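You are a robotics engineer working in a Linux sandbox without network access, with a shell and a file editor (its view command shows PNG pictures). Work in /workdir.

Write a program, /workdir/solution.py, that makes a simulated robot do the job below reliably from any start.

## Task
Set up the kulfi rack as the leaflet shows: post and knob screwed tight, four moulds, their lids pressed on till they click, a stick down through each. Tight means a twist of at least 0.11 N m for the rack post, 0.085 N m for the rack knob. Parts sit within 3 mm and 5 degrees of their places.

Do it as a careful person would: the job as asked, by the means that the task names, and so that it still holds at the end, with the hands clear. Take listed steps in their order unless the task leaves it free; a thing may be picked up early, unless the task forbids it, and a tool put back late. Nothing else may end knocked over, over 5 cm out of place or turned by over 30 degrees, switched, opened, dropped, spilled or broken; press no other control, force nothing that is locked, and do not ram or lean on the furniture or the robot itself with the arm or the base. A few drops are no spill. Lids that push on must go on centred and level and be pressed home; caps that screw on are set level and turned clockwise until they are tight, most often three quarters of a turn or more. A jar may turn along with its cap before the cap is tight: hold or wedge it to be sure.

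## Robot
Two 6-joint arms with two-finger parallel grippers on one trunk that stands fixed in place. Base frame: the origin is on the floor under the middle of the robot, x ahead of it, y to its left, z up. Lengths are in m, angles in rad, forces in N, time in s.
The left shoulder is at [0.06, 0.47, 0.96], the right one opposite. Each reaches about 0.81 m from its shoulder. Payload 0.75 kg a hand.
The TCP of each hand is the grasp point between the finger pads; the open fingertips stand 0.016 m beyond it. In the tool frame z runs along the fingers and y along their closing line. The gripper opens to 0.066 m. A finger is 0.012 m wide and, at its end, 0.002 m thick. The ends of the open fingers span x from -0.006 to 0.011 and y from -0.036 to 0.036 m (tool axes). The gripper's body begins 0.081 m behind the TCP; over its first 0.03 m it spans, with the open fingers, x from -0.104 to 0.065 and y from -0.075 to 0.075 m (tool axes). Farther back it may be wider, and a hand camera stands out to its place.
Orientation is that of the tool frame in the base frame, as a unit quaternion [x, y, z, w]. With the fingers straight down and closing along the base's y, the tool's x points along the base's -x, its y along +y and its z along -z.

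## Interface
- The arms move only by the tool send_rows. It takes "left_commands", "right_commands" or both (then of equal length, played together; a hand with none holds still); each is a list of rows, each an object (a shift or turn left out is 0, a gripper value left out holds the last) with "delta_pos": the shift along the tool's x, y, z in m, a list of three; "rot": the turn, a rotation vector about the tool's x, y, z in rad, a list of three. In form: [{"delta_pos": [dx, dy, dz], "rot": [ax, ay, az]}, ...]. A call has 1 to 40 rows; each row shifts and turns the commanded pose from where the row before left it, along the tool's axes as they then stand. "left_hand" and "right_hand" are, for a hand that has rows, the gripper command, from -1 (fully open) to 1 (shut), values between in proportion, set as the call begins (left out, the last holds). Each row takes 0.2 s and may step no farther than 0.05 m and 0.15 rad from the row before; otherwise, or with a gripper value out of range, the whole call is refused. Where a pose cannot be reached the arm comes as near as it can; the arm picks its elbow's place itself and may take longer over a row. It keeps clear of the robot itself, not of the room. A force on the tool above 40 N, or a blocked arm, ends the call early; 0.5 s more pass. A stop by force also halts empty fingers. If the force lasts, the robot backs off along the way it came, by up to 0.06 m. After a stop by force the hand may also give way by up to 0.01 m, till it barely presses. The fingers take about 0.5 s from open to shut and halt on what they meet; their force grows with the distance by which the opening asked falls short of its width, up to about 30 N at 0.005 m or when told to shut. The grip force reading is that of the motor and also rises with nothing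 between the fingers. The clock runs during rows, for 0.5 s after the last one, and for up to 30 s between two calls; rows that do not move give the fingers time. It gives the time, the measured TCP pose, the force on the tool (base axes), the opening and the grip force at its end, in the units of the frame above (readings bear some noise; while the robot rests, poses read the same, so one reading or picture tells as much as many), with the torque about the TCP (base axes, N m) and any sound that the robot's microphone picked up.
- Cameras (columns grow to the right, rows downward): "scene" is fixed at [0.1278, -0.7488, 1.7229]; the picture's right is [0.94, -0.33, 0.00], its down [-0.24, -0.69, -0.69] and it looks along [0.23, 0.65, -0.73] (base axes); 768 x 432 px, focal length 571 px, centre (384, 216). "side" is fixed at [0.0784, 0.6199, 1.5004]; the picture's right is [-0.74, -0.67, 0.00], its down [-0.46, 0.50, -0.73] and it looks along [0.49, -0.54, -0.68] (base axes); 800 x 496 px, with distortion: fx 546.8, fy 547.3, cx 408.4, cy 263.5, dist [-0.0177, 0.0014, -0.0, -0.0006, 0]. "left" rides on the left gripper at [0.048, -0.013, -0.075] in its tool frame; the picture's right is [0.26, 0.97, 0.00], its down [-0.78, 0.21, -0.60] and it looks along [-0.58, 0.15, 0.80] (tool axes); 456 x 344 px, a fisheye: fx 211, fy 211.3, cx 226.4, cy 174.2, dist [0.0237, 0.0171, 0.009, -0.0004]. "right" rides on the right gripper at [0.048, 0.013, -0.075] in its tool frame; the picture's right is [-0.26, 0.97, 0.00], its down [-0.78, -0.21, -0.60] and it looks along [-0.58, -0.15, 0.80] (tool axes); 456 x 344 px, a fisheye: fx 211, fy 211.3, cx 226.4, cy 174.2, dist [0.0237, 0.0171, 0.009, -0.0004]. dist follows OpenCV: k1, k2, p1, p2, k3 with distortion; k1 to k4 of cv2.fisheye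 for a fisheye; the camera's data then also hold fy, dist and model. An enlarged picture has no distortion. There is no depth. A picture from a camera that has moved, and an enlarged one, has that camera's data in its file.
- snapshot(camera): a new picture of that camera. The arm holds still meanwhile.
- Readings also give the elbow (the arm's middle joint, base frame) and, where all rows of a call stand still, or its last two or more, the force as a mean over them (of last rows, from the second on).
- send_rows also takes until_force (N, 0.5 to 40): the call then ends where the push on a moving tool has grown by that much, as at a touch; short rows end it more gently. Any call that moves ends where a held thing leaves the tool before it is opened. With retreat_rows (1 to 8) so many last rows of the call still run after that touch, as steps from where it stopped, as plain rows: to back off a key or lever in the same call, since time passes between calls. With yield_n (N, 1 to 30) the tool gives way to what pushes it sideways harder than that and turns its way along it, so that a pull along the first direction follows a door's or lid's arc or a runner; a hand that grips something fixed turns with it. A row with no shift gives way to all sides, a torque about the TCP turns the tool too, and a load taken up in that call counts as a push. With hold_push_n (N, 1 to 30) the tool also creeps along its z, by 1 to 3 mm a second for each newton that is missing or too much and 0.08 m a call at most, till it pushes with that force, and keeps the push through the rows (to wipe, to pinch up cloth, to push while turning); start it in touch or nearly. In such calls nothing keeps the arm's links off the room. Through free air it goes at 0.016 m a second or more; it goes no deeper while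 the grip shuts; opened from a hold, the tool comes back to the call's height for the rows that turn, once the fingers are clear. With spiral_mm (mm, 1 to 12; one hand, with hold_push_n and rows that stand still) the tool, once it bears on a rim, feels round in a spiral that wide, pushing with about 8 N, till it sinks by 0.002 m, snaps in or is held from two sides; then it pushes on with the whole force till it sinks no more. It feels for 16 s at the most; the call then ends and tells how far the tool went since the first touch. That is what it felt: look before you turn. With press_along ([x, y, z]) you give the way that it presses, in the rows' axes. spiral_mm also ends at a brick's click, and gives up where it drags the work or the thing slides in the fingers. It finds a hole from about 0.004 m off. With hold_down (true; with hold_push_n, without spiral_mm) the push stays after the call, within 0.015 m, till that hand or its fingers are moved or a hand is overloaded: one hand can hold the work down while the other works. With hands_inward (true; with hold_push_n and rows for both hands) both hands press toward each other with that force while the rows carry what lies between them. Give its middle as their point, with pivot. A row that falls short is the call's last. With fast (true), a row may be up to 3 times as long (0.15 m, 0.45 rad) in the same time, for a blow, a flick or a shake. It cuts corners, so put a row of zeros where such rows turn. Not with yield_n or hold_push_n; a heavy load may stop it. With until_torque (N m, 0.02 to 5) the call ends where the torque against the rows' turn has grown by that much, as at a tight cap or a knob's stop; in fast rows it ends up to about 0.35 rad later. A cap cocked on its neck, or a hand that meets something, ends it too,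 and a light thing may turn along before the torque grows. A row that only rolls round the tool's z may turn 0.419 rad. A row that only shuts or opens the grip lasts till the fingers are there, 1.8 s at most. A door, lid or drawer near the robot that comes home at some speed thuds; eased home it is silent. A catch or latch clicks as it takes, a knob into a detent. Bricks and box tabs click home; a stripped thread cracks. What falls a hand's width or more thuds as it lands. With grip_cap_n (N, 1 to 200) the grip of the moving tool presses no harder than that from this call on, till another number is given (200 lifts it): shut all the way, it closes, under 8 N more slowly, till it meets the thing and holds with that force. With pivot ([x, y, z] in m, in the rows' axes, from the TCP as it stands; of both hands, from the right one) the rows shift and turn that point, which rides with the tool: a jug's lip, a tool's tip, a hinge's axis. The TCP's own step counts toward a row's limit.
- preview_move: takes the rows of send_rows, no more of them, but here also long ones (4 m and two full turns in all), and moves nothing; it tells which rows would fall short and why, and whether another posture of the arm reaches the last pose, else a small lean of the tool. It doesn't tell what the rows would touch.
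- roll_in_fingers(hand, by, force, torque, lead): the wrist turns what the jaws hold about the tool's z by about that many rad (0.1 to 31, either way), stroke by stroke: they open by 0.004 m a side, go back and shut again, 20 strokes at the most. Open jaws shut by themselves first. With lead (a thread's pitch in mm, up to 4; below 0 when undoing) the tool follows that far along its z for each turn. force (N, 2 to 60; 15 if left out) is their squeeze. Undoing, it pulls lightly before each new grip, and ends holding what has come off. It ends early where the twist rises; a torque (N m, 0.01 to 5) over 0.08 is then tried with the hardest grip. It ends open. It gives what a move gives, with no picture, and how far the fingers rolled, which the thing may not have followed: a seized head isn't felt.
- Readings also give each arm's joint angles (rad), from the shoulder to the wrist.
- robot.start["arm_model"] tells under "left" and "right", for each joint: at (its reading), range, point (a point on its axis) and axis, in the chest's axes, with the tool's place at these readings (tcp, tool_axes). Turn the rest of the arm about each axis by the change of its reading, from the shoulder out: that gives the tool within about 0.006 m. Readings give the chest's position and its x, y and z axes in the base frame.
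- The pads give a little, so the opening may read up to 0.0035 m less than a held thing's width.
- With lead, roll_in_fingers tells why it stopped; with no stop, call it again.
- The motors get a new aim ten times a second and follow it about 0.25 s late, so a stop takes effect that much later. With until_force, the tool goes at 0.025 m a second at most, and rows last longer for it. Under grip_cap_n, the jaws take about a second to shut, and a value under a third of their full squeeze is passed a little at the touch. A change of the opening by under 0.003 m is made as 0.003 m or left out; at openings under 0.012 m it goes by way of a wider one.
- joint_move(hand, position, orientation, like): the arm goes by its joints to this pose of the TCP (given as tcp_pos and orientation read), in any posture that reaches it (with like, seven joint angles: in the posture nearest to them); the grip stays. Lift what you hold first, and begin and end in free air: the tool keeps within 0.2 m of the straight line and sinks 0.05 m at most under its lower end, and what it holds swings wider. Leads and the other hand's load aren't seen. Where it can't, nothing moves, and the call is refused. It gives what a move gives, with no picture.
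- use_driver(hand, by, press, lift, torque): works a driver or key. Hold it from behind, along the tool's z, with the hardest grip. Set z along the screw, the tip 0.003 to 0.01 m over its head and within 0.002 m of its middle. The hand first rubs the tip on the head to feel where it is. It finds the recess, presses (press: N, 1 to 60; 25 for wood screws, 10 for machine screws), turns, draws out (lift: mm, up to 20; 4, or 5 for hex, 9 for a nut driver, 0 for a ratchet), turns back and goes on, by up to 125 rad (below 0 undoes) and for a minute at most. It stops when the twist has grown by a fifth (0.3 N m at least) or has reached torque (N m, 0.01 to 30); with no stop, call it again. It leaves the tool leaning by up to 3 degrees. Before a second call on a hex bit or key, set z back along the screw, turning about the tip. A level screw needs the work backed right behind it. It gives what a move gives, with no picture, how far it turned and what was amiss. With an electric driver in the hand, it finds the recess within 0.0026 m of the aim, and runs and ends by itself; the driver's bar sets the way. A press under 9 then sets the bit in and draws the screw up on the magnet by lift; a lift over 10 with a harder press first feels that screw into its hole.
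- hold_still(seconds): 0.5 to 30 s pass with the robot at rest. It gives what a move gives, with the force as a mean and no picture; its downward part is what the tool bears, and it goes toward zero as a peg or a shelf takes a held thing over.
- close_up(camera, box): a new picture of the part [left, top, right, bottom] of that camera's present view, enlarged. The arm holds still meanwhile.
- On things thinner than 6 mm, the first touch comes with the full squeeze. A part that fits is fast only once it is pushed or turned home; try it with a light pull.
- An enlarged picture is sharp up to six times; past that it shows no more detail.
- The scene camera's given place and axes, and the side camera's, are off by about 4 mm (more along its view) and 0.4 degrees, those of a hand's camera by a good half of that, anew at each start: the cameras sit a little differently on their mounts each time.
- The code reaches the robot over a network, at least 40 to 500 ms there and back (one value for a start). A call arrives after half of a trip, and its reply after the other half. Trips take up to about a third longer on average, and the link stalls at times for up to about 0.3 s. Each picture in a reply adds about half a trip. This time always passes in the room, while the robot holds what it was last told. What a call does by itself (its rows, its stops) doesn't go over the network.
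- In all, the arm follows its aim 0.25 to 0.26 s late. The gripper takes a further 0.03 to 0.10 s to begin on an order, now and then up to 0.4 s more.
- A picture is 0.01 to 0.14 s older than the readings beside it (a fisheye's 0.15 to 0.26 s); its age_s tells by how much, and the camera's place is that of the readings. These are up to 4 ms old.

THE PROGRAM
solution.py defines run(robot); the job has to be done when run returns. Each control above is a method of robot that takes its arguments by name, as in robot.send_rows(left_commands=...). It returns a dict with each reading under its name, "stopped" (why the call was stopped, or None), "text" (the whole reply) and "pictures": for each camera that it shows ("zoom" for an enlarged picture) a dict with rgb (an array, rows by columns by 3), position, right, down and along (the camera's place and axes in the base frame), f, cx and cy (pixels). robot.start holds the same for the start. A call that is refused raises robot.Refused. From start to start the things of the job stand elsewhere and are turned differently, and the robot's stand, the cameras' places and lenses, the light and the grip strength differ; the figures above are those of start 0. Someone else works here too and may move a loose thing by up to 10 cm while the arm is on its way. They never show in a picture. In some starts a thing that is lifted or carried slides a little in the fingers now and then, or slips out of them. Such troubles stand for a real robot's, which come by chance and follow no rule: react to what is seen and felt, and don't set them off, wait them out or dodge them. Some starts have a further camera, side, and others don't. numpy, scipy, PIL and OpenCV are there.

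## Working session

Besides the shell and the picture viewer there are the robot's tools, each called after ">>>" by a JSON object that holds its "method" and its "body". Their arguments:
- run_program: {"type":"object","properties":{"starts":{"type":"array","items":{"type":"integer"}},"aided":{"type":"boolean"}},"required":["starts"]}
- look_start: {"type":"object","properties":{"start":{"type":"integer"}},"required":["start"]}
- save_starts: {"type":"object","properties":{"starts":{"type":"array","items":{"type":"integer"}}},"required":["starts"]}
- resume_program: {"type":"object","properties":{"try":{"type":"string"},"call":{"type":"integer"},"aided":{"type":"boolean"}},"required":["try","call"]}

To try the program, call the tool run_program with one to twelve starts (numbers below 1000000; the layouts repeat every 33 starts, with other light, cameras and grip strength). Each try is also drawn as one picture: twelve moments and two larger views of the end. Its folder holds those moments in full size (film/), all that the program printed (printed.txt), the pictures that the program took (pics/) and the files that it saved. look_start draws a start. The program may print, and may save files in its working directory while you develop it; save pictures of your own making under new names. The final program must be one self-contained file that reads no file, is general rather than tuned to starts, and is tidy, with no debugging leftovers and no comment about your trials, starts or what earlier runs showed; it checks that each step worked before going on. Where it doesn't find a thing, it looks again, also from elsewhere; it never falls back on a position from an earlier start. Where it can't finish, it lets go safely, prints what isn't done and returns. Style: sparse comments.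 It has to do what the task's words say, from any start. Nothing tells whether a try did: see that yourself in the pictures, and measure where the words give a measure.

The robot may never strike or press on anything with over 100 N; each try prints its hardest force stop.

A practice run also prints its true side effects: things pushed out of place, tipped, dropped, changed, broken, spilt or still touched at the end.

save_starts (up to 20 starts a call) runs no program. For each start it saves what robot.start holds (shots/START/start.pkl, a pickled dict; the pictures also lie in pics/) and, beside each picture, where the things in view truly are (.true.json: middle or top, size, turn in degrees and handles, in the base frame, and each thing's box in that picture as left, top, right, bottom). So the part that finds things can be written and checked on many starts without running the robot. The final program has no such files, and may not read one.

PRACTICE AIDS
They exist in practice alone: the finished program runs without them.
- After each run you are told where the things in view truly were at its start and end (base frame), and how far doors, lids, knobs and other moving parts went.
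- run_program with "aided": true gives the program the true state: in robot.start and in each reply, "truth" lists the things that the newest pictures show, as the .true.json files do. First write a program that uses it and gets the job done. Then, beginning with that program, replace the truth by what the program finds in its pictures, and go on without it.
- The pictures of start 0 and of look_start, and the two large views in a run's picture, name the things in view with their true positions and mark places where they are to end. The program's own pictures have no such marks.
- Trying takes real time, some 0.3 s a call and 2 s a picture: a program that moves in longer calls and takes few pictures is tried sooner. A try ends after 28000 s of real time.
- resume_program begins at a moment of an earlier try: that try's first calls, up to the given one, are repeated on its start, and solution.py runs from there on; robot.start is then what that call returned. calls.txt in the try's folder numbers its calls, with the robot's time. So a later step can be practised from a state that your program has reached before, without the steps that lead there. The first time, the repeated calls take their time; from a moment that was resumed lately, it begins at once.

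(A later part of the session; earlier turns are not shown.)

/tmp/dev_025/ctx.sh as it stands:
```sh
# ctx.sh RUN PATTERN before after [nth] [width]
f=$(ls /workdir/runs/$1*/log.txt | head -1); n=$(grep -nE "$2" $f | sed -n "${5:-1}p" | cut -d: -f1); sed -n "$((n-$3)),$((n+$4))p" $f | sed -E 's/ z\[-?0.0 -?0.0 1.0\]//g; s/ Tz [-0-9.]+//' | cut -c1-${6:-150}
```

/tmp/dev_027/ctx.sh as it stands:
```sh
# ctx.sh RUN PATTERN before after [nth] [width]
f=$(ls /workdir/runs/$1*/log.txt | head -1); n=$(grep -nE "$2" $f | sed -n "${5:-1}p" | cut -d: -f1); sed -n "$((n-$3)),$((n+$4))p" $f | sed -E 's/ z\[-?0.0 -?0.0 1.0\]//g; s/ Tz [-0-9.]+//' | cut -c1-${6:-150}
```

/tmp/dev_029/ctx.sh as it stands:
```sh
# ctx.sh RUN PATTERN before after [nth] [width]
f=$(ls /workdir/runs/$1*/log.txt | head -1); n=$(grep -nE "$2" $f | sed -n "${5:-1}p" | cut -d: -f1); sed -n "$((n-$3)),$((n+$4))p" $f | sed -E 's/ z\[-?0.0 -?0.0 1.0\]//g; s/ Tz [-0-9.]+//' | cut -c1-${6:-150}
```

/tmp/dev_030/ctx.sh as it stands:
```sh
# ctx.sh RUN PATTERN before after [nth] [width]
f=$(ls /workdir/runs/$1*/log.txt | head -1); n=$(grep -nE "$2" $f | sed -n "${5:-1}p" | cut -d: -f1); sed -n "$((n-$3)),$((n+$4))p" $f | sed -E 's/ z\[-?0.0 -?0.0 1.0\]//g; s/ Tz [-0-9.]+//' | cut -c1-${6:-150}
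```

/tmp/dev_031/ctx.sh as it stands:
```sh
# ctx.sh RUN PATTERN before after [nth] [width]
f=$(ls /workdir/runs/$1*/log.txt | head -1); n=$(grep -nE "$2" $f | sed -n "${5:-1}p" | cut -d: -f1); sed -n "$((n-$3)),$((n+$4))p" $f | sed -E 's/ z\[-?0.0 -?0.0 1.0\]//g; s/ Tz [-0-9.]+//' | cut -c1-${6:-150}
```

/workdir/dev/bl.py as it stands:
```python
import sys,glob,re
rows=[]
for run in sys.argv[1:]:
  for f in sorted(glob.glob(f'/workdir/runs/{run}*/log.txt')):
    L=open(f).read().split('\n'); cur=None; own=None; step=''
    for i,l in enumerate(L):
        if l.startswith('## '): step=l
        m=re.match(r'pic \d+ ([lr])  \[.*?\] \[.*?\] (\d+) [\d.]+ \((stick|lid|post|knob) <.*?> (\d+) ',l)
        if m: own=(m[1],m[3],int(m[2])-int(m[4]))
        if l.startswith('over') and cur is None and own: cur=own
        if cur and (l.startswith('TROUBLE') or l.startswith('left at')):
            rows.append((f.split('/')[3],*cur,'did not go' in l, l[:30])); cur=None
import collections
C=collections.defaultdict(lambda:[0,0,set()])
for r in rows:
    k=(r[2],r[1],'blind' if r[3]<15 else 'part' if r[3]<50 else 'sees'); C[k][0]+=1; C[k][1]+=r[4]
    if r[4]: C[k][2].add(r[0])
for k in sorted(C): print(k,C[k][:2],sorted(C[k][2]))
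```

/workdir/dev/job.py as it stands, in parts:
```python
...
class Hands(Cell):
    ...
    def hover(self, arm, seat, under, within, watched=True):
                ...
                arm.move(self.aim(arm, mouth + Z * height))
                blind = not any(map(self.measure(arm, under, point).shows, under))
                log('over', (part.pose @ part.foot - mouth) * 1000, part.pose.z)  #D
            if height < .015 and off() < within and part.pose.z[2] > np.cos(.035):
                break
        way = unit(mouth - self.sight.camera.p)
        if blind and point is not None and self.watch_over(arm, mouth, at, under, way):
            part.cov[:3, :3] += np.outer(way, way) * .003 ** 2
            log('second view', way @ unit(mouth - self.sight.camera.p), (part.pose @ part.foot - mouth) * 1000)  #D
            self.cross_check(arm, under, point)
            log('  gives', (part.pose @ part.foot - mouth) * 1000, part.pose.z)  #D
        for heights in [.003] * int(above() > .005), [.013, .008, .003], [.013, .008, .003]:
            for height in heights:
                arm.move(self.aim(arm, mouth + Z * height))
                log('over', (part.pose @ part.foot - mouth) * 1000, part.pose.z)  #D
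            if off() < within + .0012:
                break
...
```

>>> {"method": "run_program", "body": {"starts": [1162,1112,1091,1181,1188,1190,1192,1194,1197,1199,1203,1209]}}

```text
start 1162: the program ran to its end; ended at 1173 s after 679 calls; force stops 0; side effects: none; picture: runs/038_start1162/film.png
truly, at the start (base frame, m): kulfi mould middle [0.486, 0.03, 0.775], turned -90.0 degrees; bamboo stick middle [0.579, -0.3, 0.809], turned -90.0 degrees; kulfi mould middle [0.486, 0.105, 0.775], turned -90.0 degrees; bamboo stick middle [0.579, -0.335, 0.809], turned -90.0 degrees; kulfi mould middle [0.486, 0.18, 0.775], turned -90.0 degrees; bamboo stick middle [0.579, -0.37, 0.809], turned -90.0 degrees; kulfi mould middle [0.486, 0.255, 0.775], turned -90.0 degrees; bamboo stick middle [0.579, -0.405, 0.809], turned -90.0 degrees; rack post middle [0.354, 0.08, 0.796], turned -90.0 degrees; rack knob middle [0.364, 0.243, 0.757], turned 70.0 degrees; mould lid middle [0.364, -0.181, 0.753], turned -26.0 degrees; mould lid middle [0.385, -0.056, 0.753], turned 132.0 degrees; mould lid middle [0.644, -0.343, 0.753], turned 88.0 degrees; mould lid middle [0.668, -0.219, 0.748], turned -1.0 degrees; kulfi rack middle [0.519, -0.12, 0.794], turned -90.0 degrees; green parts board middle [0.469, -0.12, 0.756], turned -90.0 degrees
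truly, at the end (base frame, m): kulfi mould middle [0.333, -0.045, 0.804], turned -169.0 degrees; bamboo stick middle [0.407, -0.065, 0.827], turned 90.0 degrees; kulfi mould middle [0.406, -0.064, 0.804], turned 154.0 degrees; bamboo stick middle [0.313, -0.118, 0.827], turned -74.0 degrees; kulfi mould middle [0.387, -0.138, 0.804], turned 60.0 degrees; bamboo stick middle [0.388, -0.138, 0.827], turned -61.0 degrees; kulfi mould middle [0.314, -0.118, 0.804], turned -31.0 degrees; bamboo stick middle [0.332, -0.045, 0.827], turned -133.0 degrees; rack post middle [0.361, -0.092, 0.893], turned 31.0 degrees; rack knob middle [0.361, -0.092, 0.953], turned -154.0 degrees; mould lid middle [0.333, -0.045, 0.853], turned -26.0 degrees; mould lid middle [0.406, -0.064, 0.853], turned -166.0 degrees; mould lid middle [0.314, -0.118, 0.853], turned 119.0 degrees; mould lid middle [0.387, -0.138, 0.853], turned 154.0 degrees; kulfi rack middle [0.361, -0.093, 0.794], turned -14.0 degrees
bringing the rack within reach: the lid is not where it was
post: tight at 0.39 N m
knob: tight at 0.45 N m
lid 4: the right arm did not arrive
stick 2: the right arm was stopped
The kulfi rack is set up.

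start 1112: the program ran to its end; ended at 1247 s after 631 calls; force stops 0; side effects: none; picture: runs/038_start1112/film.png
truly, at the start (base frame, m): kulfi mould middle [0.486, 0.03, 0.775], turned -90.0 degrees; bamboo stick middle [0.579, -0.3, 0.809], turned -90.0 degrees; kulfi mould middle [0.486, 0.105, 0.775], turned -90.0 degrees; bamboo stick middle [0.579, -0.335, 0.809], turned -90.0 degrees; kulfi mould middle [0.486, 0.18, 0.775], turned -90.0 degrees; bamboo stick middle [0.579, -0.37, 0.809], turned -90.0 degrees; kulfi mould middle [0.486, 0.255, 0.775], turned -90.0 degrees; bamboo stick middle [0.579, -0.405, 0.809], turned -90.0 degrees; rack post middle [0.354, 0.08, 0.796], turned -90.0 degrees; rack knob middle [0.602, 0.156, 0.757], turned -165.0 degrees; mould lid middle [0.57, -0.479, 0.753], turned 162.0 degrees; mould lid middle [0.656, -0.353, 0.751], turned -129.0 degrees; mould lid middle [0.359, -0.038, 0.753], turned 95.0 degrees; mould lid middle [0.659, -0.139, 0.75], turned 113.0 degrees; kulfi rack middle [0.519, -0.12, 0.794], turned -90.0 degrees; green parts board middle [0.469, -0.12, 0.756], turned -90.0 degrees
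truly, at the end (base frame, m): kulfi mould middle [0.339, -0.067, 0.804], turned -163.0 degrees; bamboo stick middle [0.412, -0.084, 0.827], turned 91.0 degrees; kulfi mould middle [0.395, -0.158, 0.804], turned 36.0 degrees; bamboo stick middle [0.32, -0.14, 0.827], turned -73.0 degrees; kulfi mould middle [0.413, -0.085, 0.804], turned 120.0 degrees; bamboo stick middle [0.34, -0.068, 0.827], turned -22.0 degrees; kulfi mould middle [0.321, -0.14, 0.804], turned 49.0 degrees; bamboo stick middle [0.394, -0.159, 0.827], turned -61.0 degrees; rack post middle [0.366, -0.113, 0.893], turned 92.0 degrees; rack knob middle [0.366, -0.113, 0.953], turned 46.0 degrees; mould lid middle [0.413, -0.085, 0.853], turned -132.0 degrees; mould lid middle [0.321, -0.14, 0.853], turned -38.0 degrees; mould lid middle [0.339, -0.067, 0.853], turned -2.0 degrees; mould lid middle [0.395, -0.158, 0.853], turned -141.0 degrees; kulfi rack middle [0.366, -0.113, 0.794], turned 76.0 degrees
post: tight at 0.41 N m
knob: tight at 0.54 N m
stick 2: the right arm was stopped
stick 2: the right arm was stopped
The kulfi rack is set up.

start 1091: the program ran to its end; ended at 1263 s after 643 calls; force stops 0; side effects: none; picture: runs/038_start1091/film.png
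truly, at the start (base frame, m): kulfi mould middle [0.486, 0.13, 0.775], turned -90.0 degrees; bamboo stick middle [0.579, -0.2, 0.809], turned -90.0 degrees; kulfi mould middle [0.486, 0.205, 0.775], turned -90.0 degrees; bamboo stick middle [0.579, -0.235, 0.809], turned -90.0 degrees; kulfi mould middle [0.486, 0.28, 0.775], turned -90.0 degrees; bamboo stick middle [0.579, -0.27, 0.809], turned -90.0 degrees; kulfi mould middle [0.486, 0.355, 0.775], turned -90.0 degrees; bamboo stick middle [0.579, -0.305, 0.809], turned -90.0 degrees; rack post middle [0.354, 0.18, 0.796], turned -90.0 degrees; rack knob middle [0.314, 0.331, 0.757], turned 60.0 degrees; mould lid middle [0.395, -0.002, 0.753], turned -40.0 degrees; mould lid middle [0.637, -0.25, 0.753], turned 41.0 degrees; mould lid middle [0.513, -0.354, 0.753], turned -77.0 degrees; mould lid middle [0.339, -0.299, 0.753], turned 59.0 degrees; kulfi rack middle [0.519, -0.02, 0.794], turned -90.0 degrees; green parts board middle [0.469, -0.02, 0.756], turned -90.0 degrees
truly, at the end (base frame, m): kulfi mould middle [0.359, -0.069, 0.804], turned -160.0 degrees; bamboo stick middle [0.36, -0.069, 0.827], turned -46.0 degrees; kulfi mould middle [0.406, -0.166, 0.804], turned -23.0 degrees; bamboo stick middle [0.43, -0.093, 0.827], turned 109.0 degrees; kulfi mould middle [0.333, -0.142, 0.804], turned 26.0 degrees; bamboo stick middle [0.333, -0.143, 0.827], turned -132.0 degrees; kulfi mould middle [0.43, -0.093, 0.804], turned 85.0 degrees; bamboo stick middle [0.405, -0.166, 0.827], turned -109.0 degrees; rack post middle [0.382, -0.118, 0.893], turned -74.0 degrees; rack knob middle [0.382, -0.118, 0.953], turned 12.0 degrees; mould lid middle [0.406, -0.166, 0.853], turned -35.0 degrees; mould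 lid middle [0.333, -0.142, 0.853], turned 67.0 degrees; mould lid middle [0.43, -0.093, 0.853], turned -35.0 degrees; mould lid middle [0.359, -0.069, 0.853], turned -78.0 degrees; kulfi rack middle [0.382, -0.118, 0.794], turned -19.0 degrees
post: tight at 0.41 N m
knob: tight at 0.40 N m
The kulfi rack is set up.

start 1181: the program ran to its end; ended at 1118 s after 635 calls; force stops 0; side effects: none; picture: runs/038_start1181/film.png
truly, at the start (base frame, m): kulfi mould middle [0.486, 0.13, 0.775], turned -90.0 degrees; bamboo stick middle [0.579, -0.2, 0.809], turned -90.0 degrees; kulfi mould middle [0.486, 0.205, 0.775], turned -90.0 degrees; bamboo stick middle [0.579, -0.235, 0.809], turned -90.0 degrees; kulfi mould middle [0.486, 0.28, 0.775], turned -90.0 degrees; bamboo stick middle [0.579, -0.27, 0.809], turned -90.0 degrees; kulfi mould middle [0.486, 0.355, 0.775], turned -90.0 degrees; bamboo stick middle [0.579, -0.305, 0.809], turned -90.0 degrees; rack post middle [0.354, 0.18, 0.796], turned -90.0 degrees; rack knob middle [0.575, 0.111, 0.757], turned -93.0 degrees; mould lid middle [0.575, -0.402, 0.753], turned -85.0 degrees; mould lid middle [0.361, -0.076, 0.753], turned 177.0 degrees; mould lid middle [0.354, -0.339, 0.753], turned 15.0 degrees; mould lid middle [0.377, -0.248, 0.753], turned -20.0 degrees; kulfi rack middle [0.519, -0.02, 0.794], turned -90.0 degrees; green parts board middle [0.469, -0.02, 0.756], turned -90.0 degrees
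truly, at the end (base frame, m): kulfi mould middle [0.354, -0.049, 0.804], turned -165.0 degrees; bamboo stick middle [0.333, -0.123, 0.828], turned -63.0 degrees; kulfi mould middle [0.406, -0.144, 0.804], turned 29.0 degrees; bamboo stick middle [0.406, -0.143, 0.827], turned -41.0 degrees; kulfi mould middle [0.333, -0.122, 0.804], turned 61.0 degrees; bamboo stick middle [0.353, -0.05, 0.827], turned -136.0 degrees; kulfi mould middle [0.426, -0.072, 0.804], turned 152.0 degrees; bamboo stick middle [0.426, -0.073, 0.827], turned -65.0 degrees; rack post middle [0.378, -0.097, 0.893], turned 14.0 degrees; rack knob middle [0.378, -0.097, 0.953], turned 158.0 degrees; mould lid middle [0.426, -0.072, 0.853], turned -10.0 degrees; mould lid middle [0.354, -0.049, 0.853], turned 122.0 degrees; mould lid middle [0.406, -0.144, 0.853], turned -178.0 degrees; mould lid middle [0.333, -0.122, 0.853], turned -103.0 degrees; kulfi rack middle [0.378, -0.097, 0.794], turned 73.0 degrees
post: tight at 0.37 N m
knob: no room for the hand with the knob
knob: tight at 0.50 N m
The kulfi rack is set up.

start 1188: the program ran to its end; ended at 1102 s after 657 calls; force stops 0; side effects: none; picture: runs/038_start1188/film.png
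truly, at the start (base frame, m): kulfi mould middle [0.486, 0.13, 0.775], turned -90.0 degrees; bamboo stick middle [0.579, -0.2, 0.809], turned -90.0 degrees; kulfi mould middle [0.486, 0.205, 0.775], turned -90.0 degrees; bamboo stick middle [0.579, -0.235, 0.809], turned -90.0 degrees; kulfi mould middle [0.486, 0.28, 0.775], turned -90.0 degrees; bamboo stick middle [0.579, -0.27, 0.809], turned -90.0 degrees; kulfi mould middle [0.486, 0.355, 0.775], turned -90.0 degrees; bamboo stick middle [0.579, -0.305, 0.809], turned -90.0 degrees; rack post middle [0.354, 0.18, 0.796], turned -90.0 degrees; rack knob middle [0.32, 0.293, 0.757], turned 126.0 degrees; mould lid middle [0.36, -0.067, 0.753], turned -95.0 degrees; mould lid middle [0.525, -0.241, 0.753], turned 152.0 degrees; mould lid middle [0.57, -0.376, 0.753], turned -75.0 degrees; mould lid middle [0.656, -0.266, 0.751], turned -172.0 degrees; kulfi rack middle [0.519, -0.02, 0.794], turned -90.0 degrees; green parts board middle [0.469, -0.02, 0.756], turned -90.0 degrees
truly, at the end (base frame, m): kulfi mould middle [0.323, -0.083, 0.804], turned -75.0 degrees; bamboo stick middle [0.362, -0.149, 0.827], turned -141.0 degrees; kulfi mould middle [0.391, -0.047, 0.804], turned -166.0 degrees; bamboo stick middle [0.323, -0.083, 0.828], turned -129.0 degrees; kulfi mould middle [0.362, -0.15, 0.804], turned -21.0 degrees; bamboo stick middle [0.428, -0.113, 0.828], turned -62.0 degrees; kulfi mould middle [0.428, -0.112, 0.804], turned 87.0 degrees; bamboo stick middle [0.392, -0.047, 0.827], turned 170.0 degrees; rack post middle [0.376, -0.099, 0.893], turned -30.0 degrees; rack knob middle [0.376, -0.099, 0.953], turned -54.0 degrees; mould lid middle [0.428, -0.112, 0.853], turned -34.0 degrees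; mould lid middle [0.323, -0.083, 0.853], turned 149.0 degrees; mould lid middle [0.391, -0.047, 0.853], turned 177.0 degrees; mould lid middle [0.362, -0.15, 0.853], turned -83.0 degrees; kulfi rack middle [0.376, -0.099, 0.794], turned 30.0 degrees
post: tight at 0.30 N m
knob: tight at 0.45 N m
stick 3: the stick did not go in
The kulfi rack is set up.

start 1190: the program ran to its end; ended at 1526 s after 794 calls; force stops 0; side effects: none; picture: runs/038_start1190/film.png
truly, at the start (base frame, m): kulfi mould middle [0.486, 0.13, 0.775], turned -90.0 degrees; bamboo stick middle [0.579, -0.2, 0.809], turned -90.0 degrees; kulfi mould middle [0.486, 0.205, 0.775], turned -90.0 degrees; bamboo stick middle [0.579, -0.235, 0.809], turned -90.0 degrees; kulfi mould middle [0.486, 0.28, 0.775], turned -90.0 degrees; bamboo stick middle [0.579, -0.27, 0.809], turned -90.0 degrees; kulfi mould middle [0.486, 0.355, 0.775], turned -90.0 degrees; bamboo stick middle [0.579, -0.305, 0.809], turned -90.0 degrees; rack post middle [0.354, 0.18, 0.796], turned -90.0 degrees; rack knob middle [0.314, 0.331, 0.757], turned 60.0 degrees; mould lid middle [0.395, -0.002, 0.753], turned -40.0 degrees; mould lid middle [0.637, -0.25, 0.753], turned 41.0 degrees; mould lid middle [0.513, -0.354, 0.753], turned -77.0 degrees; mould lid middle [0.339, -0.299, 0.753], turned 59.0 degrees; kulfi rack middle [0.519, -0.02, 0.794], turned -90.0 degrees; kulfi leaflet middle [0.795, 0.171, 0.863], turned -83.0 degrees
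truly, at the end (base frame, m): kulfi mould middle [0.42, -0.145, 0.804], turned 130.0 degrees; bamboo stick middle [0.419, -0.146, 0.827], turned 123.0 degrees; kulfi mould middle [0.335, -0.078, 0.804], turned -121.0 degrees; bamboo stick middle [0.411, -0.069, 0.827], turned 150.0 degrees; kulfi mould middle [0.411, -0.07, 0.804], turned -116.0 degrees; bamboo stick middle [0.344, -0.152, 0.827], turned -68.0 degrees; kulfi mould middle [0.344, -0.152, 0.804], turned -39.0 degrees; bamboo stick middle [0.335, -0.078, 0.827], turned 124.0 degrees; rack post middle [0.377, -0.111, 0.893], turned -143.0 degrees; rack knob middle [0.377, -0.111, 0.953], turned 141.0 degrees; mould lid middle [0.411, -0.07, 0.853], turned -170.0 degrees; mould lid middle [0.344, -0.152, 0.853], turned 41.0 degrees; mould lid middle [0.42, -0.145, 0.853], turned 44.0 degrees; mould lid middle [0.335, -0.078, 0.853], turned -102.0 degrees; kulfi rack middle [0.377, -0.111, 0.794], turned -84.0 degrees
post: tight at 0.28 N m
knob: tight at 0.55 N m
lid 1: the lid did not go in
lid 4: the lid did not go in
lid 4: the lid did not go in
stick 2: the right arm was stopped
The kulfi rack is set up.

start 1192: the program ran to its end; ended at 1294 s after 679 calls; force stops 0; side effects: none; picture: runs/038_start1192/film.png
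truly, at the start (base frame, m): kulfi mould middle [0.436, 0.08, 0.775], turned -90.0 degrees; bamboo stick middle [0.529, -0.25, 0.809], turned -90.0 degrees; kulfi mould middle [0.436, 0.155, 0.775], turned -90.0 degrees; bamboo stick middle [0.529, -0.285, 0.809], turned -90.0 degrees; kulfi mould middle [0.436, 0.23, 0.775], turned -90.0 degrees; bamboo stick middle [0.529, -0.32, 0.809], turned -90.0 degrees; kulfi mould middle [0.436, 0.305, 0.775], turned -90.0 degrees; bamboo stick middle [0.529, -0.355, 0.809], turned -90.0 degrees; rack post middle [0.304, 0.13, 0.796], turned -90.0 degrees; rack knob middle [0.246, 0.277, 0.757], turned 102.0 degrees; mould lid middle [0.622, -0.305, 0.747], turned 66.0 degrees; mould lid middle [0.469, -0.423, 0.753], turned -4.0 degrees; mould lid middle [0.377, -0.297, 0.753], turned 151.0 degrees; mould lid middle [0.298, -0.16, 0.753], turned -42.0 degrees; kulfi rack middle [0.469, -0.07, 0.794], turned -90.0 degrees; green parts board middle [0.419, -0.07, 0.756], turned -90.0 degrees
truly, at the end (base frame, m): kulfi mould middle [0.338, -0.043, 0.804], turned -153.0 degrees; bamboo stick middle [0.411, -0.067, 0.827], turned 52.0 degrees; kulfi mould middle [0.389, -0.138, 0.804], turned 10.0 degrees; bamboo stick middle [0.318, -0.114, 0.827], turned -55.0 degrees; kulfi mould middle [0.411, -0.066, 0.804], turned 71.0 degrees; bamboo stick middle [0.389, -0.139, 0.827], turned -58.0 degrees; kulfi mould middle [0.318, -0.115, 0.804], turned -2.0 degrees; bamboo stick middle [0.337, -0.043, 0.828], turned -136.0 degrees; rack post middle [0.364, -0.091, 0.893], turned 27.0 degrees; rack knob middle [0.364, -0.091, 0.953], turned -95.0 degrees; mould lid middle [0.318, -0.115, 0.853], turned 47.0 degrees;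 mould lid middle [0.411, -0.066, 0.853], turned 40.0 degrees; mould lid middle [0.338, -0.043, 0.853], turned 63.0 degrees; mould lid middle [0.389, -0.138, 0.853], turned 3.0 degrees; kulfi rack middle [0.364, -0.091, 0.794], turned -17.0 degrees
post: tight at 0.41 N m
knob: tight at 0.45 N m
stick 2: the stick did not go in
The kulfi rack is set up.

start 1194: the program ran to its end; ended at 1483 s after 671 calls; force stops 0; side effects: none; picture: runs/038_start1194/film.png
truly, at the start (base frame, m): kulfi mould middle [0.436, 0.13, 0.775], turned -90.0 degrees; bamboo stick middle [0.529, -0.2, 0.809], turned -90.0 degrees; kulfi mould middle [0.436, 0.205, 0.775], turned -90.0 degrees; bamboo stick middle [0.529, -0.235, 0.809], turned -90.0 degrees; kulfi mould middle [0.436, 0.28, 0.775], turned -90.0 degrees; bamboo stick middle [0.529, -0.27, 0.809], turned -90.0 degrees; kulfi mould middle [0.436, 0.355, 0.775], turned -90.0 degrees; bamboo stick middle [0.529, -0.305, 0.809], turned -90.0 degrees; rack post middle [0.304, 0.18, 0.796], turned -90.0 degrees; rack knob middle [0.287, 0.316, 0.757], turned -46.0 degrees; mould lid middle [0.269, -0.155, 0.753], turned 158.0 degrees; mould lid middle [0.586, -0.232, 0.753], turned 150.0 degrees; mould lid middle [0.322, 0.058, 0.753], turned -80.0 degrees; mould lid middle [0.404, -0.347, 0.753], turned -107.0 degrees; kulfi rack middle [0.469, -0.02, 0.794], turned -90.0 degrees; green parts board middle [0.419, -0.02, 0.756], turned -90.0 degrees
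truly, at the end (base frame, m): kulfi mould middle [0.327, -0.055, 0.804], turned -70.0 degrees; bamboo stick middle [0.326, -0.055, 0.827], turned -72.0 degrees; kulfi mould middle [0.377, -0.147, 0.804], turned 89.0 degrees; bamboo stick middle [0.398, -0.075, 0.828], turned 95.0 degrees; kulfi mould middle [0.306, -0.127, 0.804], turned -31.0 degrees; bamboo stick middle [0.306, -0.128, 0.828], turned 15.0 degrees; kulfi mould middle [0.398, -0.076, 0.804], turned 77.0 degrees; bamboo stick middle [0.378, -0.147, 0.827], turned -61.0 degrees; rack post middle [0.352, -0.102, 0.893], turned -76.0 degrees; rack knob middle [0.352, -0.102, 0.953], turned 149.0 degrees; mould lid middle [0.377, -0.147, 0.853], turned 168.0 degrees; mould lid middle [0.306, -0.127, 0.853], turned -175.0 degrees; mould lid middle [0.398, -0.076, 0.853], turned -65.0 degrees; mould lid middle [0.327, -0.055, 0.853], turned -108.0 degrees; kulfi rack middle [0.352, -0.102, 0.794], turned -16.0 degrees
post: tight at 0.36 N m
knob: tight at 0.37 N m
stick 4: the stick did not go in
The kulfi rack is set up.

start 1197: the program ran to its end; ended at 1244 s after 663 calls; force stops 0; side effects: none; picture: runs/038_start1197/film.png
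truly, at the start (base frame, m): kulfi mould middle [0.536, -0.02, 0.775], turned -90.0 degrees; bamboo stick middle [0.629, -0.35, 0.809], turned -90.0 degrees; kulfi mould middle [0.536, 0.055, 0.775], turned -90.0 degrees; bamboo stick middle [0.629, -0.385, 0.809], turned -90.0 degrees; kulfi mould middle [0.536, 0.13, 0.775], turned -90.0 degrees; bamboo stick middle [0.629, -0.42, 0.809], turned -90.0 degrees; kulfi mould middle [0.536, 0.205, 0.775], turned -90.0 degrees; bamboo stick middle [0.629, -0.455, 0.809], turned -90.0 degrees; rack post middle [0.404, 0.03, 0.796], turned -90.0 degrees; rack knob middle [0.373, 0.112, 0.757], turned 137.0 degrees; mould lid middle [0.598, -0.552, 0.753], turned -33.0 degrees; mould lid middle [0.397, -0.229, 0.753], turned -131.0 degrees; mould lid middle [0.393, -0.04, 0.753], turned 140.0 degrees; mould lid middle [0.71, -0.453, 0.749], turned 80.0 degrees; kulfi rack middle [0.569, -0.17, 0.794], turned -90.0 degrees; green parts board middle [0.519, -0.17, 0.756], turned -90.0 degrees
truly, at the end (base frame, m): kulfi mould middle [0.404, -0.198, 0.804], turned -36.0 degrees; bamboo stick middle [0.403, -0.198, 0.827], turned -75.0 degrees; kulfi mould middle [0.357, -0.139, 0.804], turned -39.0 degrees; bamboo stick middle [0.465, -0.154, 0.827], turned -54.0 degrees; kulfi mould middle [0.465, -0.153, 0.804], turned 111.0 degrees; bamboo stick middle [0.42, -0.094, 0.827], turned 166.0 degrees; kulfi mould middle [0.42, -0.094, 0.804], turned -174.0 degrees; bamboo stick middle [0.357, -0.139, 0.827], turned -158.0 degrees; rack post middle [0.412, -0.147, 0.893], turned 127.0 degrees; rack knob middle [0.412, -0.147, 0.953], turned 9.0 degrees; mould lid middle [0.357, -0.139, 0.853], turned -20.0 degrees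; mould lid middle [0.465, -0.153, 0.853], turned -70.0 degrees; mould lid middle [0.42, -0.094, 0.853], turned 31.0 degrees; mould lid middle [0.404, -0.198, 0.853], turned -176.0 degrees; kulfi rack middle [0.412, -0.147, 0.794], turned 126.0 degrees; green parts board middle [0.519, -0.17, 0.756], turned -90.0 degrees
post: tight at 0.25 N m
knob: tight at 0.49 N m
lid 4: the right arm did not arrive
The kulfi rack is set up.

start 1199: the program ran to its end; ended at 1189 s after 622 calls; force stops 0; side effects: none; picture: runs/038_start1199/film.png
truly, at the start (base frame, m): kulfi mould middle [0.386, 0.13, 0.775], turned -90.0 degrees; bamboo stick middle [0.479, -0.2, 0.809], turned -90.0 degrees; kulfi mould middle [0.386, 0.205, 0.775], turned -90.0 degrees; bamboo stick middle [0.479, -0.235, 0.809], turned -90.0 degrees; kulfi mould middle [0.386, 0.28, 0.775], turned -90.0 degrees; bamboo stick middle [0.479, -0.27, 0.809], turned -90.0 degrees; kulfi mould middle [0.386, 0.355, 0.775], turned -90.0 degrees; bamboo stick middle [0.479, -0.305, 0.809], turned -90.0 degrees; rack post middle [0.254, 0.18, 0.796], turned -90.0 degrees; rack knob middle [0.229, 0.327, 0.757], turned -132.0 degrees; mould lid middle [0.367, -0.349, 0.753], turned 2.0 degrees; mould lid middle [0.29, -0.362, 0.753], turned -126.0 degrees; mould lid middle [0.224, -0.126, 0.753], turned -1.0 degrees; mould lid middle [0.237, 0.018, 0.753], turned 44.0 degrees; kulfi rack middle [0.419, -0.02, 0.794], turned -90.0 degrees; green parts board middle [0.369, -0.02, 0.756], turned -90.0 degrees
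truly, at the end (base frame, m): kulfi mould middle [0.346, -0.041, 0.804], turned 144.0 degrees; bamboo stick middle [0.345, -0.042, 0.827], turned -159.0 degrees; kulfi mould middle [0.396, -0.135, 0.804], turned 18.0 degrees; bamboo stick middle [0.322, -0.113, 0.827], turned -77.0 degrees; kulfi mould middle [0.418, -0.064, 0.804], turned 89.0 degrees; bamboo stick middle [0.395, -0.136, 0.827], turned -79.0 degrees; kulfi mould middle [0.322, -0.114, 0.804], turned 28.0 degrees; bamboo stick middle [0.417, -0.064, 0.828], turned -58.0 degrees; rack post middle [0.37, -0.089, 0.893], turned 118.0 degrees; rack knob middle [0.37, -0.089, 0.953], turned 120.0 degrees; mould lid middle [0.346, -0.041, 0.853], turned -112.0 degrees; mould lid middle [0.418, -0.064, 0.853], turned -115.0 degrees; mould lid middle [0.396, -0.135, 0.853], turned -54.0 degrees; mould lid middle [0.322, -0.114, 0.853], turned 130.0 degrees; kulfi rack middle [0.37, -0.089, 0.794], turned 74.0 degrees; stock pot lid middle [0.704, -0.55, 0.944], turned -78.0 degrees
post: tight at 0.34 N m
knob: tight at 0.52 N m
mould 4: the mould has left the fingers
The kulfi rack is set up.

start 1203: the program ran to its end; ended at 1181 s after 697 calls; force stops 0; side effects: none; picture: runs/038_start1203/film.png
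truly, at the start (base frame, m): kulfi mould middle [0.386, 0.08, 0.775], turned -90.0 degrees; bamboo stick middle [0.479, -0.25, 0.809], turned -90.0 degrees; kulfi mould middle [0.386, 0.155, 0.775], turned -90.0 degrees; bamboo stick middle [0.479, -0.285, 0.809], turned -90.0 degrees; kulfi mould middle [0.386, 0.23, 0.775], turned -90.0 degrees; bamboo stick middle [0.479, -0.32, 0.809], turned -90.0 degrees; kulfi mould middle [0.386, 0.305, 0.775], turned -90.0 degrees; bamboo stick middle [0.479, -0.355, 0.809], turned -90.0 degrees; rack post middle [0.254, 0.13, 0.796], turned -90.0 degrees; rack knob middle [0.532, 0.046, 0.757], turned -58.0 degrees; mould lid middle [0.293, -0.028, 0.753], turned 59.0 degrees; mould lid middle [0.249, -0.134, 0.753], turned -86.0 degrees; mould lid middle [0.505, -0.403, 0.753], turned -158.0 degrees; mould lid middle [0.408, -0.344, 0.753], turned -66.0 degrees; kulfi rack middle [0.419, -0.07, 0.794], turned -90.0 degrees; green parts board middle [0.369, -0.07, 0.756], turned -90.0 degrees
truly, at the end (base frame, m): kulfi mould middle [0.354, -0.042, 0.804], turned -67.0 degrees; bamboo stick middle [0.337, -0.116, 0.827], turned -148.0 degrees; kulfi mould middle [0.41, -0.134, 0.804], turned 87.0 degrees; bamboo stick middle [0.41, -0.135, 0.827], turned -86.0 degrees; kulfi mould middle [0.428, -0.058, 0.804], turned 63.0 degrees; bamboo stick middle [0.353, -0.042, 0.828], turned -149.0 degrees; kulfi mould middle [0.337, -0.115, 0.804], turned 2.0 degrees; bamboo stick middle [0.428, -0.058, 0.827], turned -59.0 degrees; rack post middle [0.382, -0.088, 0.893], turned 33.0 degrees; rack knob middle [0.382, -0.088, 0.953], turned 18.0 degrees; mould lid middle [0.354, -0.042, 0.853], turned -25.0 degrees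; mould lid middle [0.337, -0.115, 0.853], turned -24.0 degrees; mould lid middle [0.41, -0.134, 0.853], turned -121.0 degrees; mould lid middle [0.428, -0.058, 0.853], turned -33.0 degrees; kulfi rack middle [0.382, -0.088, 0.794], turned -13.0 degrees
post: tight at 0.31 N m
knob: a knob has moved
knob: tight at 0.35 N m
stick 4: the stick did not go in
stick 4: the stick did not go in
The kulfi rack is set up.

start 1209: the program ran to its end; ended at 1657 s after 837 calls; force stops 0; side effects: none; picture: runs/038_start1209/film.png
truly, at the start (base frame, m): kulfi mould middle [0.486, 0.08, 0.775], turned -90.0 degrees; bamboo stick middle [0.579, -0.25, 0.809], turned -90.0 degrees; kulfi mould middle [0.486, 0.155, 0.775], turned -90.0 degrees; bamboo stick middle [0.579, -0.285, 0.809], turned -90.0 degrees; kulfi mould middle [0.486, 0.23, 0.775], turned -90.0 degrees; bamboo stick middle [0.579, -0.32, 0.809], turned -90.0 degrees; kulfi mould middle [0.486, 0.305, 0.775], turned -90.0 degrees; bamboo stick middle [0.579, -0.355, 0.809], turned -90.0 degrees; rack post middle [0.354, 0.13, 0.796], turned -90.0 degrees; rack knob middle [0.388, 0.213, 0.757], turned -117.0 degrees; mould lid middle [0.518, -0.19, 0.753], turned 172.0 degrees; mould lid middle [0.387, -0.072, 0.753], turned -36.0 degrees; mould lid middle [0.561, -0.415, 0.753], turned 44.0 degrees; mould lid middle [0.655, -0.321, 0.751], turned -92.0 degrees; kulfi rack middle [0.519, -0.07, 0.794], turned -90.0 degrees; green parts board middle [0.469, -0.07, 0.756], turned -90.0 degrees
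truly, at the end (base frame, m): kulfi mould middle [0.362, -0.14, 0.804], turned -135.0 degrees; bamboo stick middle [0.367, -0.247, 0.827], turned 2.0 degrees; kulfi mould middle [0.42, -0.191, 0.804], turned 123.0 degrees; bamboo stick middle [0.362, -0.139, 0.827], turned -170.0 degrees; kulfi mould middle [0.31, -0.195, 0.804], turned -73.0 degrees; bamboo stick middle [0.31, -0.196, 0.827], turned -125.0 degrees; kulfi mould middle [0.368, -0.247, 0.804], turned 32.0 degrees; bamboo stick middle [0.42, -0.191, 0.828], turned 44.0 degrees; rack post middle [0.364, -0.193, 0.893], turned 166.0 degrees; rack knob middle [0.364, -0.193, 0.953], turned -115.0 degrees; mould lid middle [0.368, -0.247, 0.853], turned 126.0 degrees; mould lid middle [0.42, -0.191, 0.853], turned 72.0 degrees; mould lid middle [0.362, -0.14, 0.853], turned -69.0 degrees; mould lid middle [0.31, -0.195, 0.853], turned -89.0 degrees; kulfi rack middle [0.364, -0.193, 0.794], turned 137.0 degrees
post: tight at 0.33 N m
knob: tight at 0.24 N m
mould 4: the mould has left the fingers
mould 4: no way to take a mould
stick 3: the stick did not go in
stick 3: the stick did not go in
stick 4: the stick did not go in
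The kulfi rack is set up.
```

```bash
cd /workdir; cp -r dev /tmp/dev_038; python3 dev/bl.py 038 | grep stick; for r in 1162 1112 1190; do sh dev/ctx.sh 038_start$r "TROUBLE the right arm was stopped" 5 4 1 330; echo; done; sh dev/ctx.sh 038_start1112 "TROUBLE the right arm was stopped" 5 4 2 330
```

```text
('stick', 'l', 'blind') [7, 0] []
('stick', 'r', 'blind') [49, 8] ['038_start1188', '038_start1192', '038_start1194', '038_start1203', '038_start1209']
left at <[0.8 -0.9 1.0] z[0.01 0.012 1.0]> 0.757
## stick 2 t 966 cpu 86
 . 968 r send 3 [180.7 -180.6 998.1] lag [1 1 -14] F [-1 -1 -6] op 65.7 0
plan Stick right 0.569 ((2.1 r) (1.6 r) (1.7 r))
 . 971 r send 41 open 0.025 [198.1 -363.4 910.2] lag [-383 -65 -20] F [-4 8 0] op 25.1 0 right hand out of reach, approached as far as the arm can: row 11 (row 11: the arm would meet the robot's body; short by 0.013 m and 0.0 rad)
TROUBLE the right arm was stopped
 . 972 r sync True [198.1 -363.6 910] lag [0 -1 -2] F [-1 8 0] op 25.1 0
plan Stick right 0.569 ((2.1 r) (1.6 r) (1.7 r))
 . 980 r send 38 open 0.025 [582 -296.8 921.5] lag [0 -2 -8] F [-11 -9 2] op 25.1 0
  go miss [0 0 0 -4 -4 -1] q [0.64 1.01 0.9 -1.03 1.5 1.91]

left at <[0.1 -0.0 0.1] z[0.005 0.001 1.0]> 0.779
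## stick 2 t 1007 cpu 81
 . 1009 r send 3 [167.7 -153.7 996] lag [-1 -3 -20] F [2 2 -7] op 65.9 0
plan Stick right 0.571 ((2.1 r) (1.6 r) (1.6 r))
 . 1013 r send 40 open 0.025 [195 -346.1 941.2] lag [-386 -56 11] F [0 10 1] op 25.2 0 right hand out of reach, approached as far as the arm can: row 11 (row 11: the arm would meet the robot's body; short by 0.015 m and 0.017 rad)
TROUBLE the right arm was stopped
 . 1014 r sync True [195 -346.4 940.9] lag [0 -2 -3] F [1 4 -3] op 25.2 0
plan Stick right 0.571 ((2.1 r) (1.6 r) (1.6 r))
 . 1016 r send 42 open 0.025 [194.7 -346.9 960.6] lag [-386 -54 30] F [2 9 2] op 25.2 0 right hand out of reach, approached as far as the arm can: row 5 (row 5: the arm would meet the robot's body; short by 0.019 m and 0.017 rad)
TROUBLE the right arm was stopped

  refine 1 stick <[329.6 -118.6 761.0] z[-0.012 0.004 1.0]> (0.78 0.57 0.48) 0.00111 (0.747 0.872)
left at <[-0.6 1.0 0.4] z[0.016 0.001 1.0]> 0.777
## stick 2 t 1252 cpu 108
plan Stick right 0.577 ((1.6 r) (1.6 r))
 . 1256 r send 38 open 0.025 [182.9 -344.4 914.9] lag [-379 -166 -14] F [-1 10 1] op 24.4 0 right hand out of reach, approached as far as the arm can: row 10 (row 10: the arm would meet the robot's body; short by 0.008 m and 0.0 rad)
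TROUBLE the right arm was stopped
 . 1257 r sync True [182.9 -344.9 914.6] lag [0 -2 -3] F [-4 0 -1] op 24.4 0
plan Stick right 0.577 ((1.6 r) (1.6 r))
 . 1264 r send 32 open 0.025 [564.7 -188.2 923.5] lag [-3 -6 -7] F [-9 -8 3] op 24.4 0
  go miss [1 4 -1 -2 -2 2] q [0.68 0.69 1.4 -1.06 0.59 1.45]

 . 1013 r send 40 open 0.025 [195 -346.1 941.2] lag [-386 -56 11] F [0 10 1] op 25.2 0 right hand out of reach, approached as far as the arm can: row 11 (row 11: the arm would meet the robot's body; short by 0.015 m and 0.017 rad)
TROUBLE the right arm was stopped
 . 1014 r sync True [195 -346.4 940.9] lag [0 -2 -3] F [1 4 -3] op 25.2 0
plan Stick right 0.571 ((2.1 r) (1.6 r) (1.6 r))
 . 1016 r send 42 open 0.025 [194.7 -346.9 960.6] lag [-386 -54 30] F [2 9 2] op 25.2 0 right hand out of reach, approached as far as the arm can: row 5 (row 5: the arm would meet the robot's body; short by 0.019 m and 0.017 rad)
TROUBLE the right arm was stopped
 . 1017 r sync True [194.7 -347.1 960.2] lag [0 -1 -2] F [1 4 1] op 25.2 0
plan Stick right 0.571 ((2.1 r) (1.6 r) (1.6 r))
 . 1025 r send 37 open 0.025 [579.7 -294.1 921.6] lag [-2 2 -5] F [-2 -1 2] op 25.2 0
  go miss [1 -1 0 -4 0 -2] q [0.64 1.01 0.89 -1.03 1.5 1.91]
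```

```bash
cd /workdir; for f in runs/038_*/log.txt; do echo $f | cut -c6-19; awk '/^## stick 1/{p=1} p' $f | grep -E "^(second view|  gives|enter|TROUBLE)" | sed -E 's/^second view/\nS/; s/  gives/ ->/; s/\] \[[^]]*\]$/]/; s/TROUBLE the/!!/; s/enter/E/' | tr '\n' '|' | sed 's/||/\n/g; s/^|//'; echo; done
```

```text
038_start1091/
S 0.353 [-0.6 -0.2 11]| -> [-0.9 -1.2 11.6]|E [0.4 0.1 -16.4]
S 0.368 [0.89 1.08 5.04]| -> [0.54 -0.51 4.15]|E [0.2 0.6 -14.2]
S 0.65 [1.08 -0.71 3.44]| -> [0.94 1.15 4.43]|E [0.2 -0.8 -14.7]
S 0.524 [1.76 0.36 6.74]| -> [1.1 0.8 7.4]|E [0.5 0.6 -12.2]|
038_start1112/
S 0.252 [-0.2 -0.7 11.5]| -> [-0.2 -0.9 11.6]|E [1.7 0.7 -17]|!! right arm was stopped|!! right arm was stopped
S 0.247 [0.39 -1.41 5.32]| -> [0.63 0.5 6.33]|E [-2.8 0.3 -12.2]
S 0.632 [0.1 -0.2 13.3]| -> [-0.1 -1.1 12.8]|E [0 -0.2 -12.9]
S 0.612 [0.7 -0.2 13.2]| -> [0.8 -0.6 12.9]|E [-0.9 -0.2 -15.9]|
038_start1162/
S 0.443 [-1.97 4.5 4.15]| -> [-1.91 3.65 4.57]|E [-0.3 0.7 -14]|!! right arm was stopped
S 0.437 [-0.8 -0.2 13.8]| -> [-0.6 -2.7 12.4]|E [1.7 0.4 -12.4]
S 0.168 [-1.27 -0.32 5.41]| -> [-1.39 -0.8 5.15]|E [0.1 0.4 -12.7]
S 0.648 [-0.2 0.6 13.1]| -> [-0.2 2.6 14.2]|E [0.3 0.6 -15.6]|
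038_start1181/
S 0.322 [2.5 1.9 8.3]| -> [2.2 6 9.7]|E [-0.4 0.6 -14.5]
S 0.573 [1.41 1.63 5.78]| -> [1.05 -0.02 4.8]|E [0.3 0.6 -13]
S 0.651 [1.87 -0.08 3.45]| -> [1.6 3.83 5.73]|E [2.3 -1.6 -14.6]
S 0.438 [2.79 2.5 4.68]| -> [2.23 0.66 3.6]|E [-0.2 0.6 -11.9]|
038_start1188/
S 0.853 [-0.1 0.9 12.3]| -> [-0.4 -1.5 11.6]|E [-0.5 2.9 -9.7]|E [0.3 0.2 -12.9]
S 0.723 [-0.2 0.1 8.4]| -> [-0.2 0.1 8.4]|E [0.5 0.4 -12.2]
S 0.185 [2 1.7 7.7]| -> [1.69 0.28 6.87]|E [4.4 4.45 -0.73]|!! stick did not go in
S 0.479 [0.91 -0.03 6.5]| -> [0.58 -1.2 5.73]|E [-1.8 1.1 -10.9]
S 0.581 [0.5 2.5 9.6]| -> [1.7 2.2 9.3]|E [-0.8 0.8 -12.8]|
038_start1190/
S 0.455 [-0.1 0 10.7]| -> [-0.4 2.4 9.3]|E [-0.6 -0.1 -13.1]|!! right arm was stopped
S 0.627 [0.4 0 5.2]| -> [0.35 -0.16 5.08]|E [0.7 -1.2 -14.8]
S 0.572 [1.99 0.18 5.55]| -> [1.86 1.9 6.42]|E [1.3 -0.5 -14.3]
S 0.44 [1.24 0.13 3.22]| -> [1.12 -0.24 2.98]|E [-0.7 0.3 -12.6]|
038_start1192/
S 0.572 [0.7 1 11.9]| -> [-0.2 3.8 13.7]|E [-1.7 0.6 -12]
S 0.164 [1.7 1.5 9]| -> [1.3 -0.4 7.9]|E [3.06 5.5 0.05]|!! stick did not go in
S 0.627 [0.93 0.41 5.61]| -> [0.65 -0.81 4.92]|E [-1.2 1.1 -10.2]
S 0.632 [0.63 1.62 5.77]| -> [0.5 4.6 7.3]|E [1.4 -0.4 -10.1]
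S 0.461 [-0.6 2.03 6.16]| -> [-2.13 -3.23 3.37]|E [1.1 -0.1 -12.5]|
038_start1194/
S 0.433 [-1.67 1.15 4.81]| -> [-1.43 2.22 4.16]|E [-0.3 -0.4 -12.9]
S 0.642 [0.6 0.8 8.3]| -> [0.2 -0.7 7.3]|E [-0.3 1 -13.1]
S 0.615 [0.4 0.6 8.1]| -> [0.5 -1.4 7.1]|E [-0.6 -0.1 -13.6]
S 0.162 [-0.2 0.8 7.7]| -> [-0.72 -0.87 6.76]|E [4.68 6.32 -0.42]|!! stick did not go in
S 0.432 [0.7 0.2 11.3]| -> [0.7 0.1 11.3]|E [0.3 -0.7 -9.6]|
038_start1197/
S 0.654 [-1.11 0.01 5.7]| -> [-1.28 0.25 5.63]|E [0.1 -0.3 -14.9]
S 0.858 [-0.1 0.7 12.7]| -> [-0.2 0.2 12.5]|E [0.2 0.4 -11.7]
S 0.547 [-2.29 -0.07 5.44]| -> [-2.55 2.45 6.72]|E [0.2 0 -13.1]
S 0.569 [0.03 2.15 6.8]| -> [0.74 -0.41 5.35]|E [-1.4 -0.1 -9.5]|
038_start1199/
S 0.411 [-1.26 -0.17 5.26]| -> [-0.64 -4.57 3.37]|E [1.6 0.4 -11.2]
S 0.64 [-1.18 2.35 5.07]| -> [-1.44 1.21 4.42]|E [0.1 0.5 -13.6]
S 0.629 [-0.94 1.48 4.83]| -> [-1.07 5 6.76]|E [0 -0.2 -13.1]
S 0.613 [-0.24 0.57 5.41]| -> [-0.28 -0.59 4.72]|E [-1 0.1 -14]|
038_start1203/
S -0.0463 [-2.8 -2.03 0.44]| -> [-3.91 -2 0.52]|E [0.5 2.1 -10.6]
S -0.0981 [0.85 2.23 6.38]| -> [0.17 1 5.71]|E [0.3 0.9 -11.1]
S 0.37 [0.62 0.8 5.22]| -> [0.56 1.47 5.54]|E [-0.3 -0.3 -10.8]
S 0.444 [-0.71 1.25 5.93]| -> [-1.39 -1.22 4.62]|E [1.44 4.5 -1.14]|!! stick did not go in
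S 0.167 [2.5 2.5 7.2]| -> [1.91 0.56 6.1]|E [8 7 -4.3]|!! stick did not go in
S 0.46 [0.1 1.1 12.3]| -> [0.3 1.6 12.6]|E [2.4 1.4 -12.5]|
038_start1209/
S 0.451 [0.31 0.89 6.21]| -> [0.2 -5.6 9.7]|E [2.5 1 -10.6]|E [1.4 1.1 -16]
S 0.542 [2.26 0.55 5.34]| -> [-1.05 2.34 6.35]|E [0.3 3.5 -12]
S 0.336 [1.8 2.3 7.8]| -> [1.1 -0.3 7.1]|E [-4 2.9 -8.6]|!! stick did not go in
S 0.57 [1.84 -0.09 5.87]| -> [0.71 -4.26 3.49]|E [-3 3.4 -9.8]|!! stick did not go in
S 0.865 [-0.5 -0.1 10.4]| -> [-0.2 1.1 10.8]|E [-0.3 1 -11.3]
S 0.566 [2.2 0.8 6.42]| -> [0.5 2.8 7.9]|E [7.5 0.6 -4.7]|!! stick did not go in
S 0.553 [0.7 0.9 10.1]| -> [-0.1 1.8 10.7]|E [0.9 1.7 -13.1]|
```

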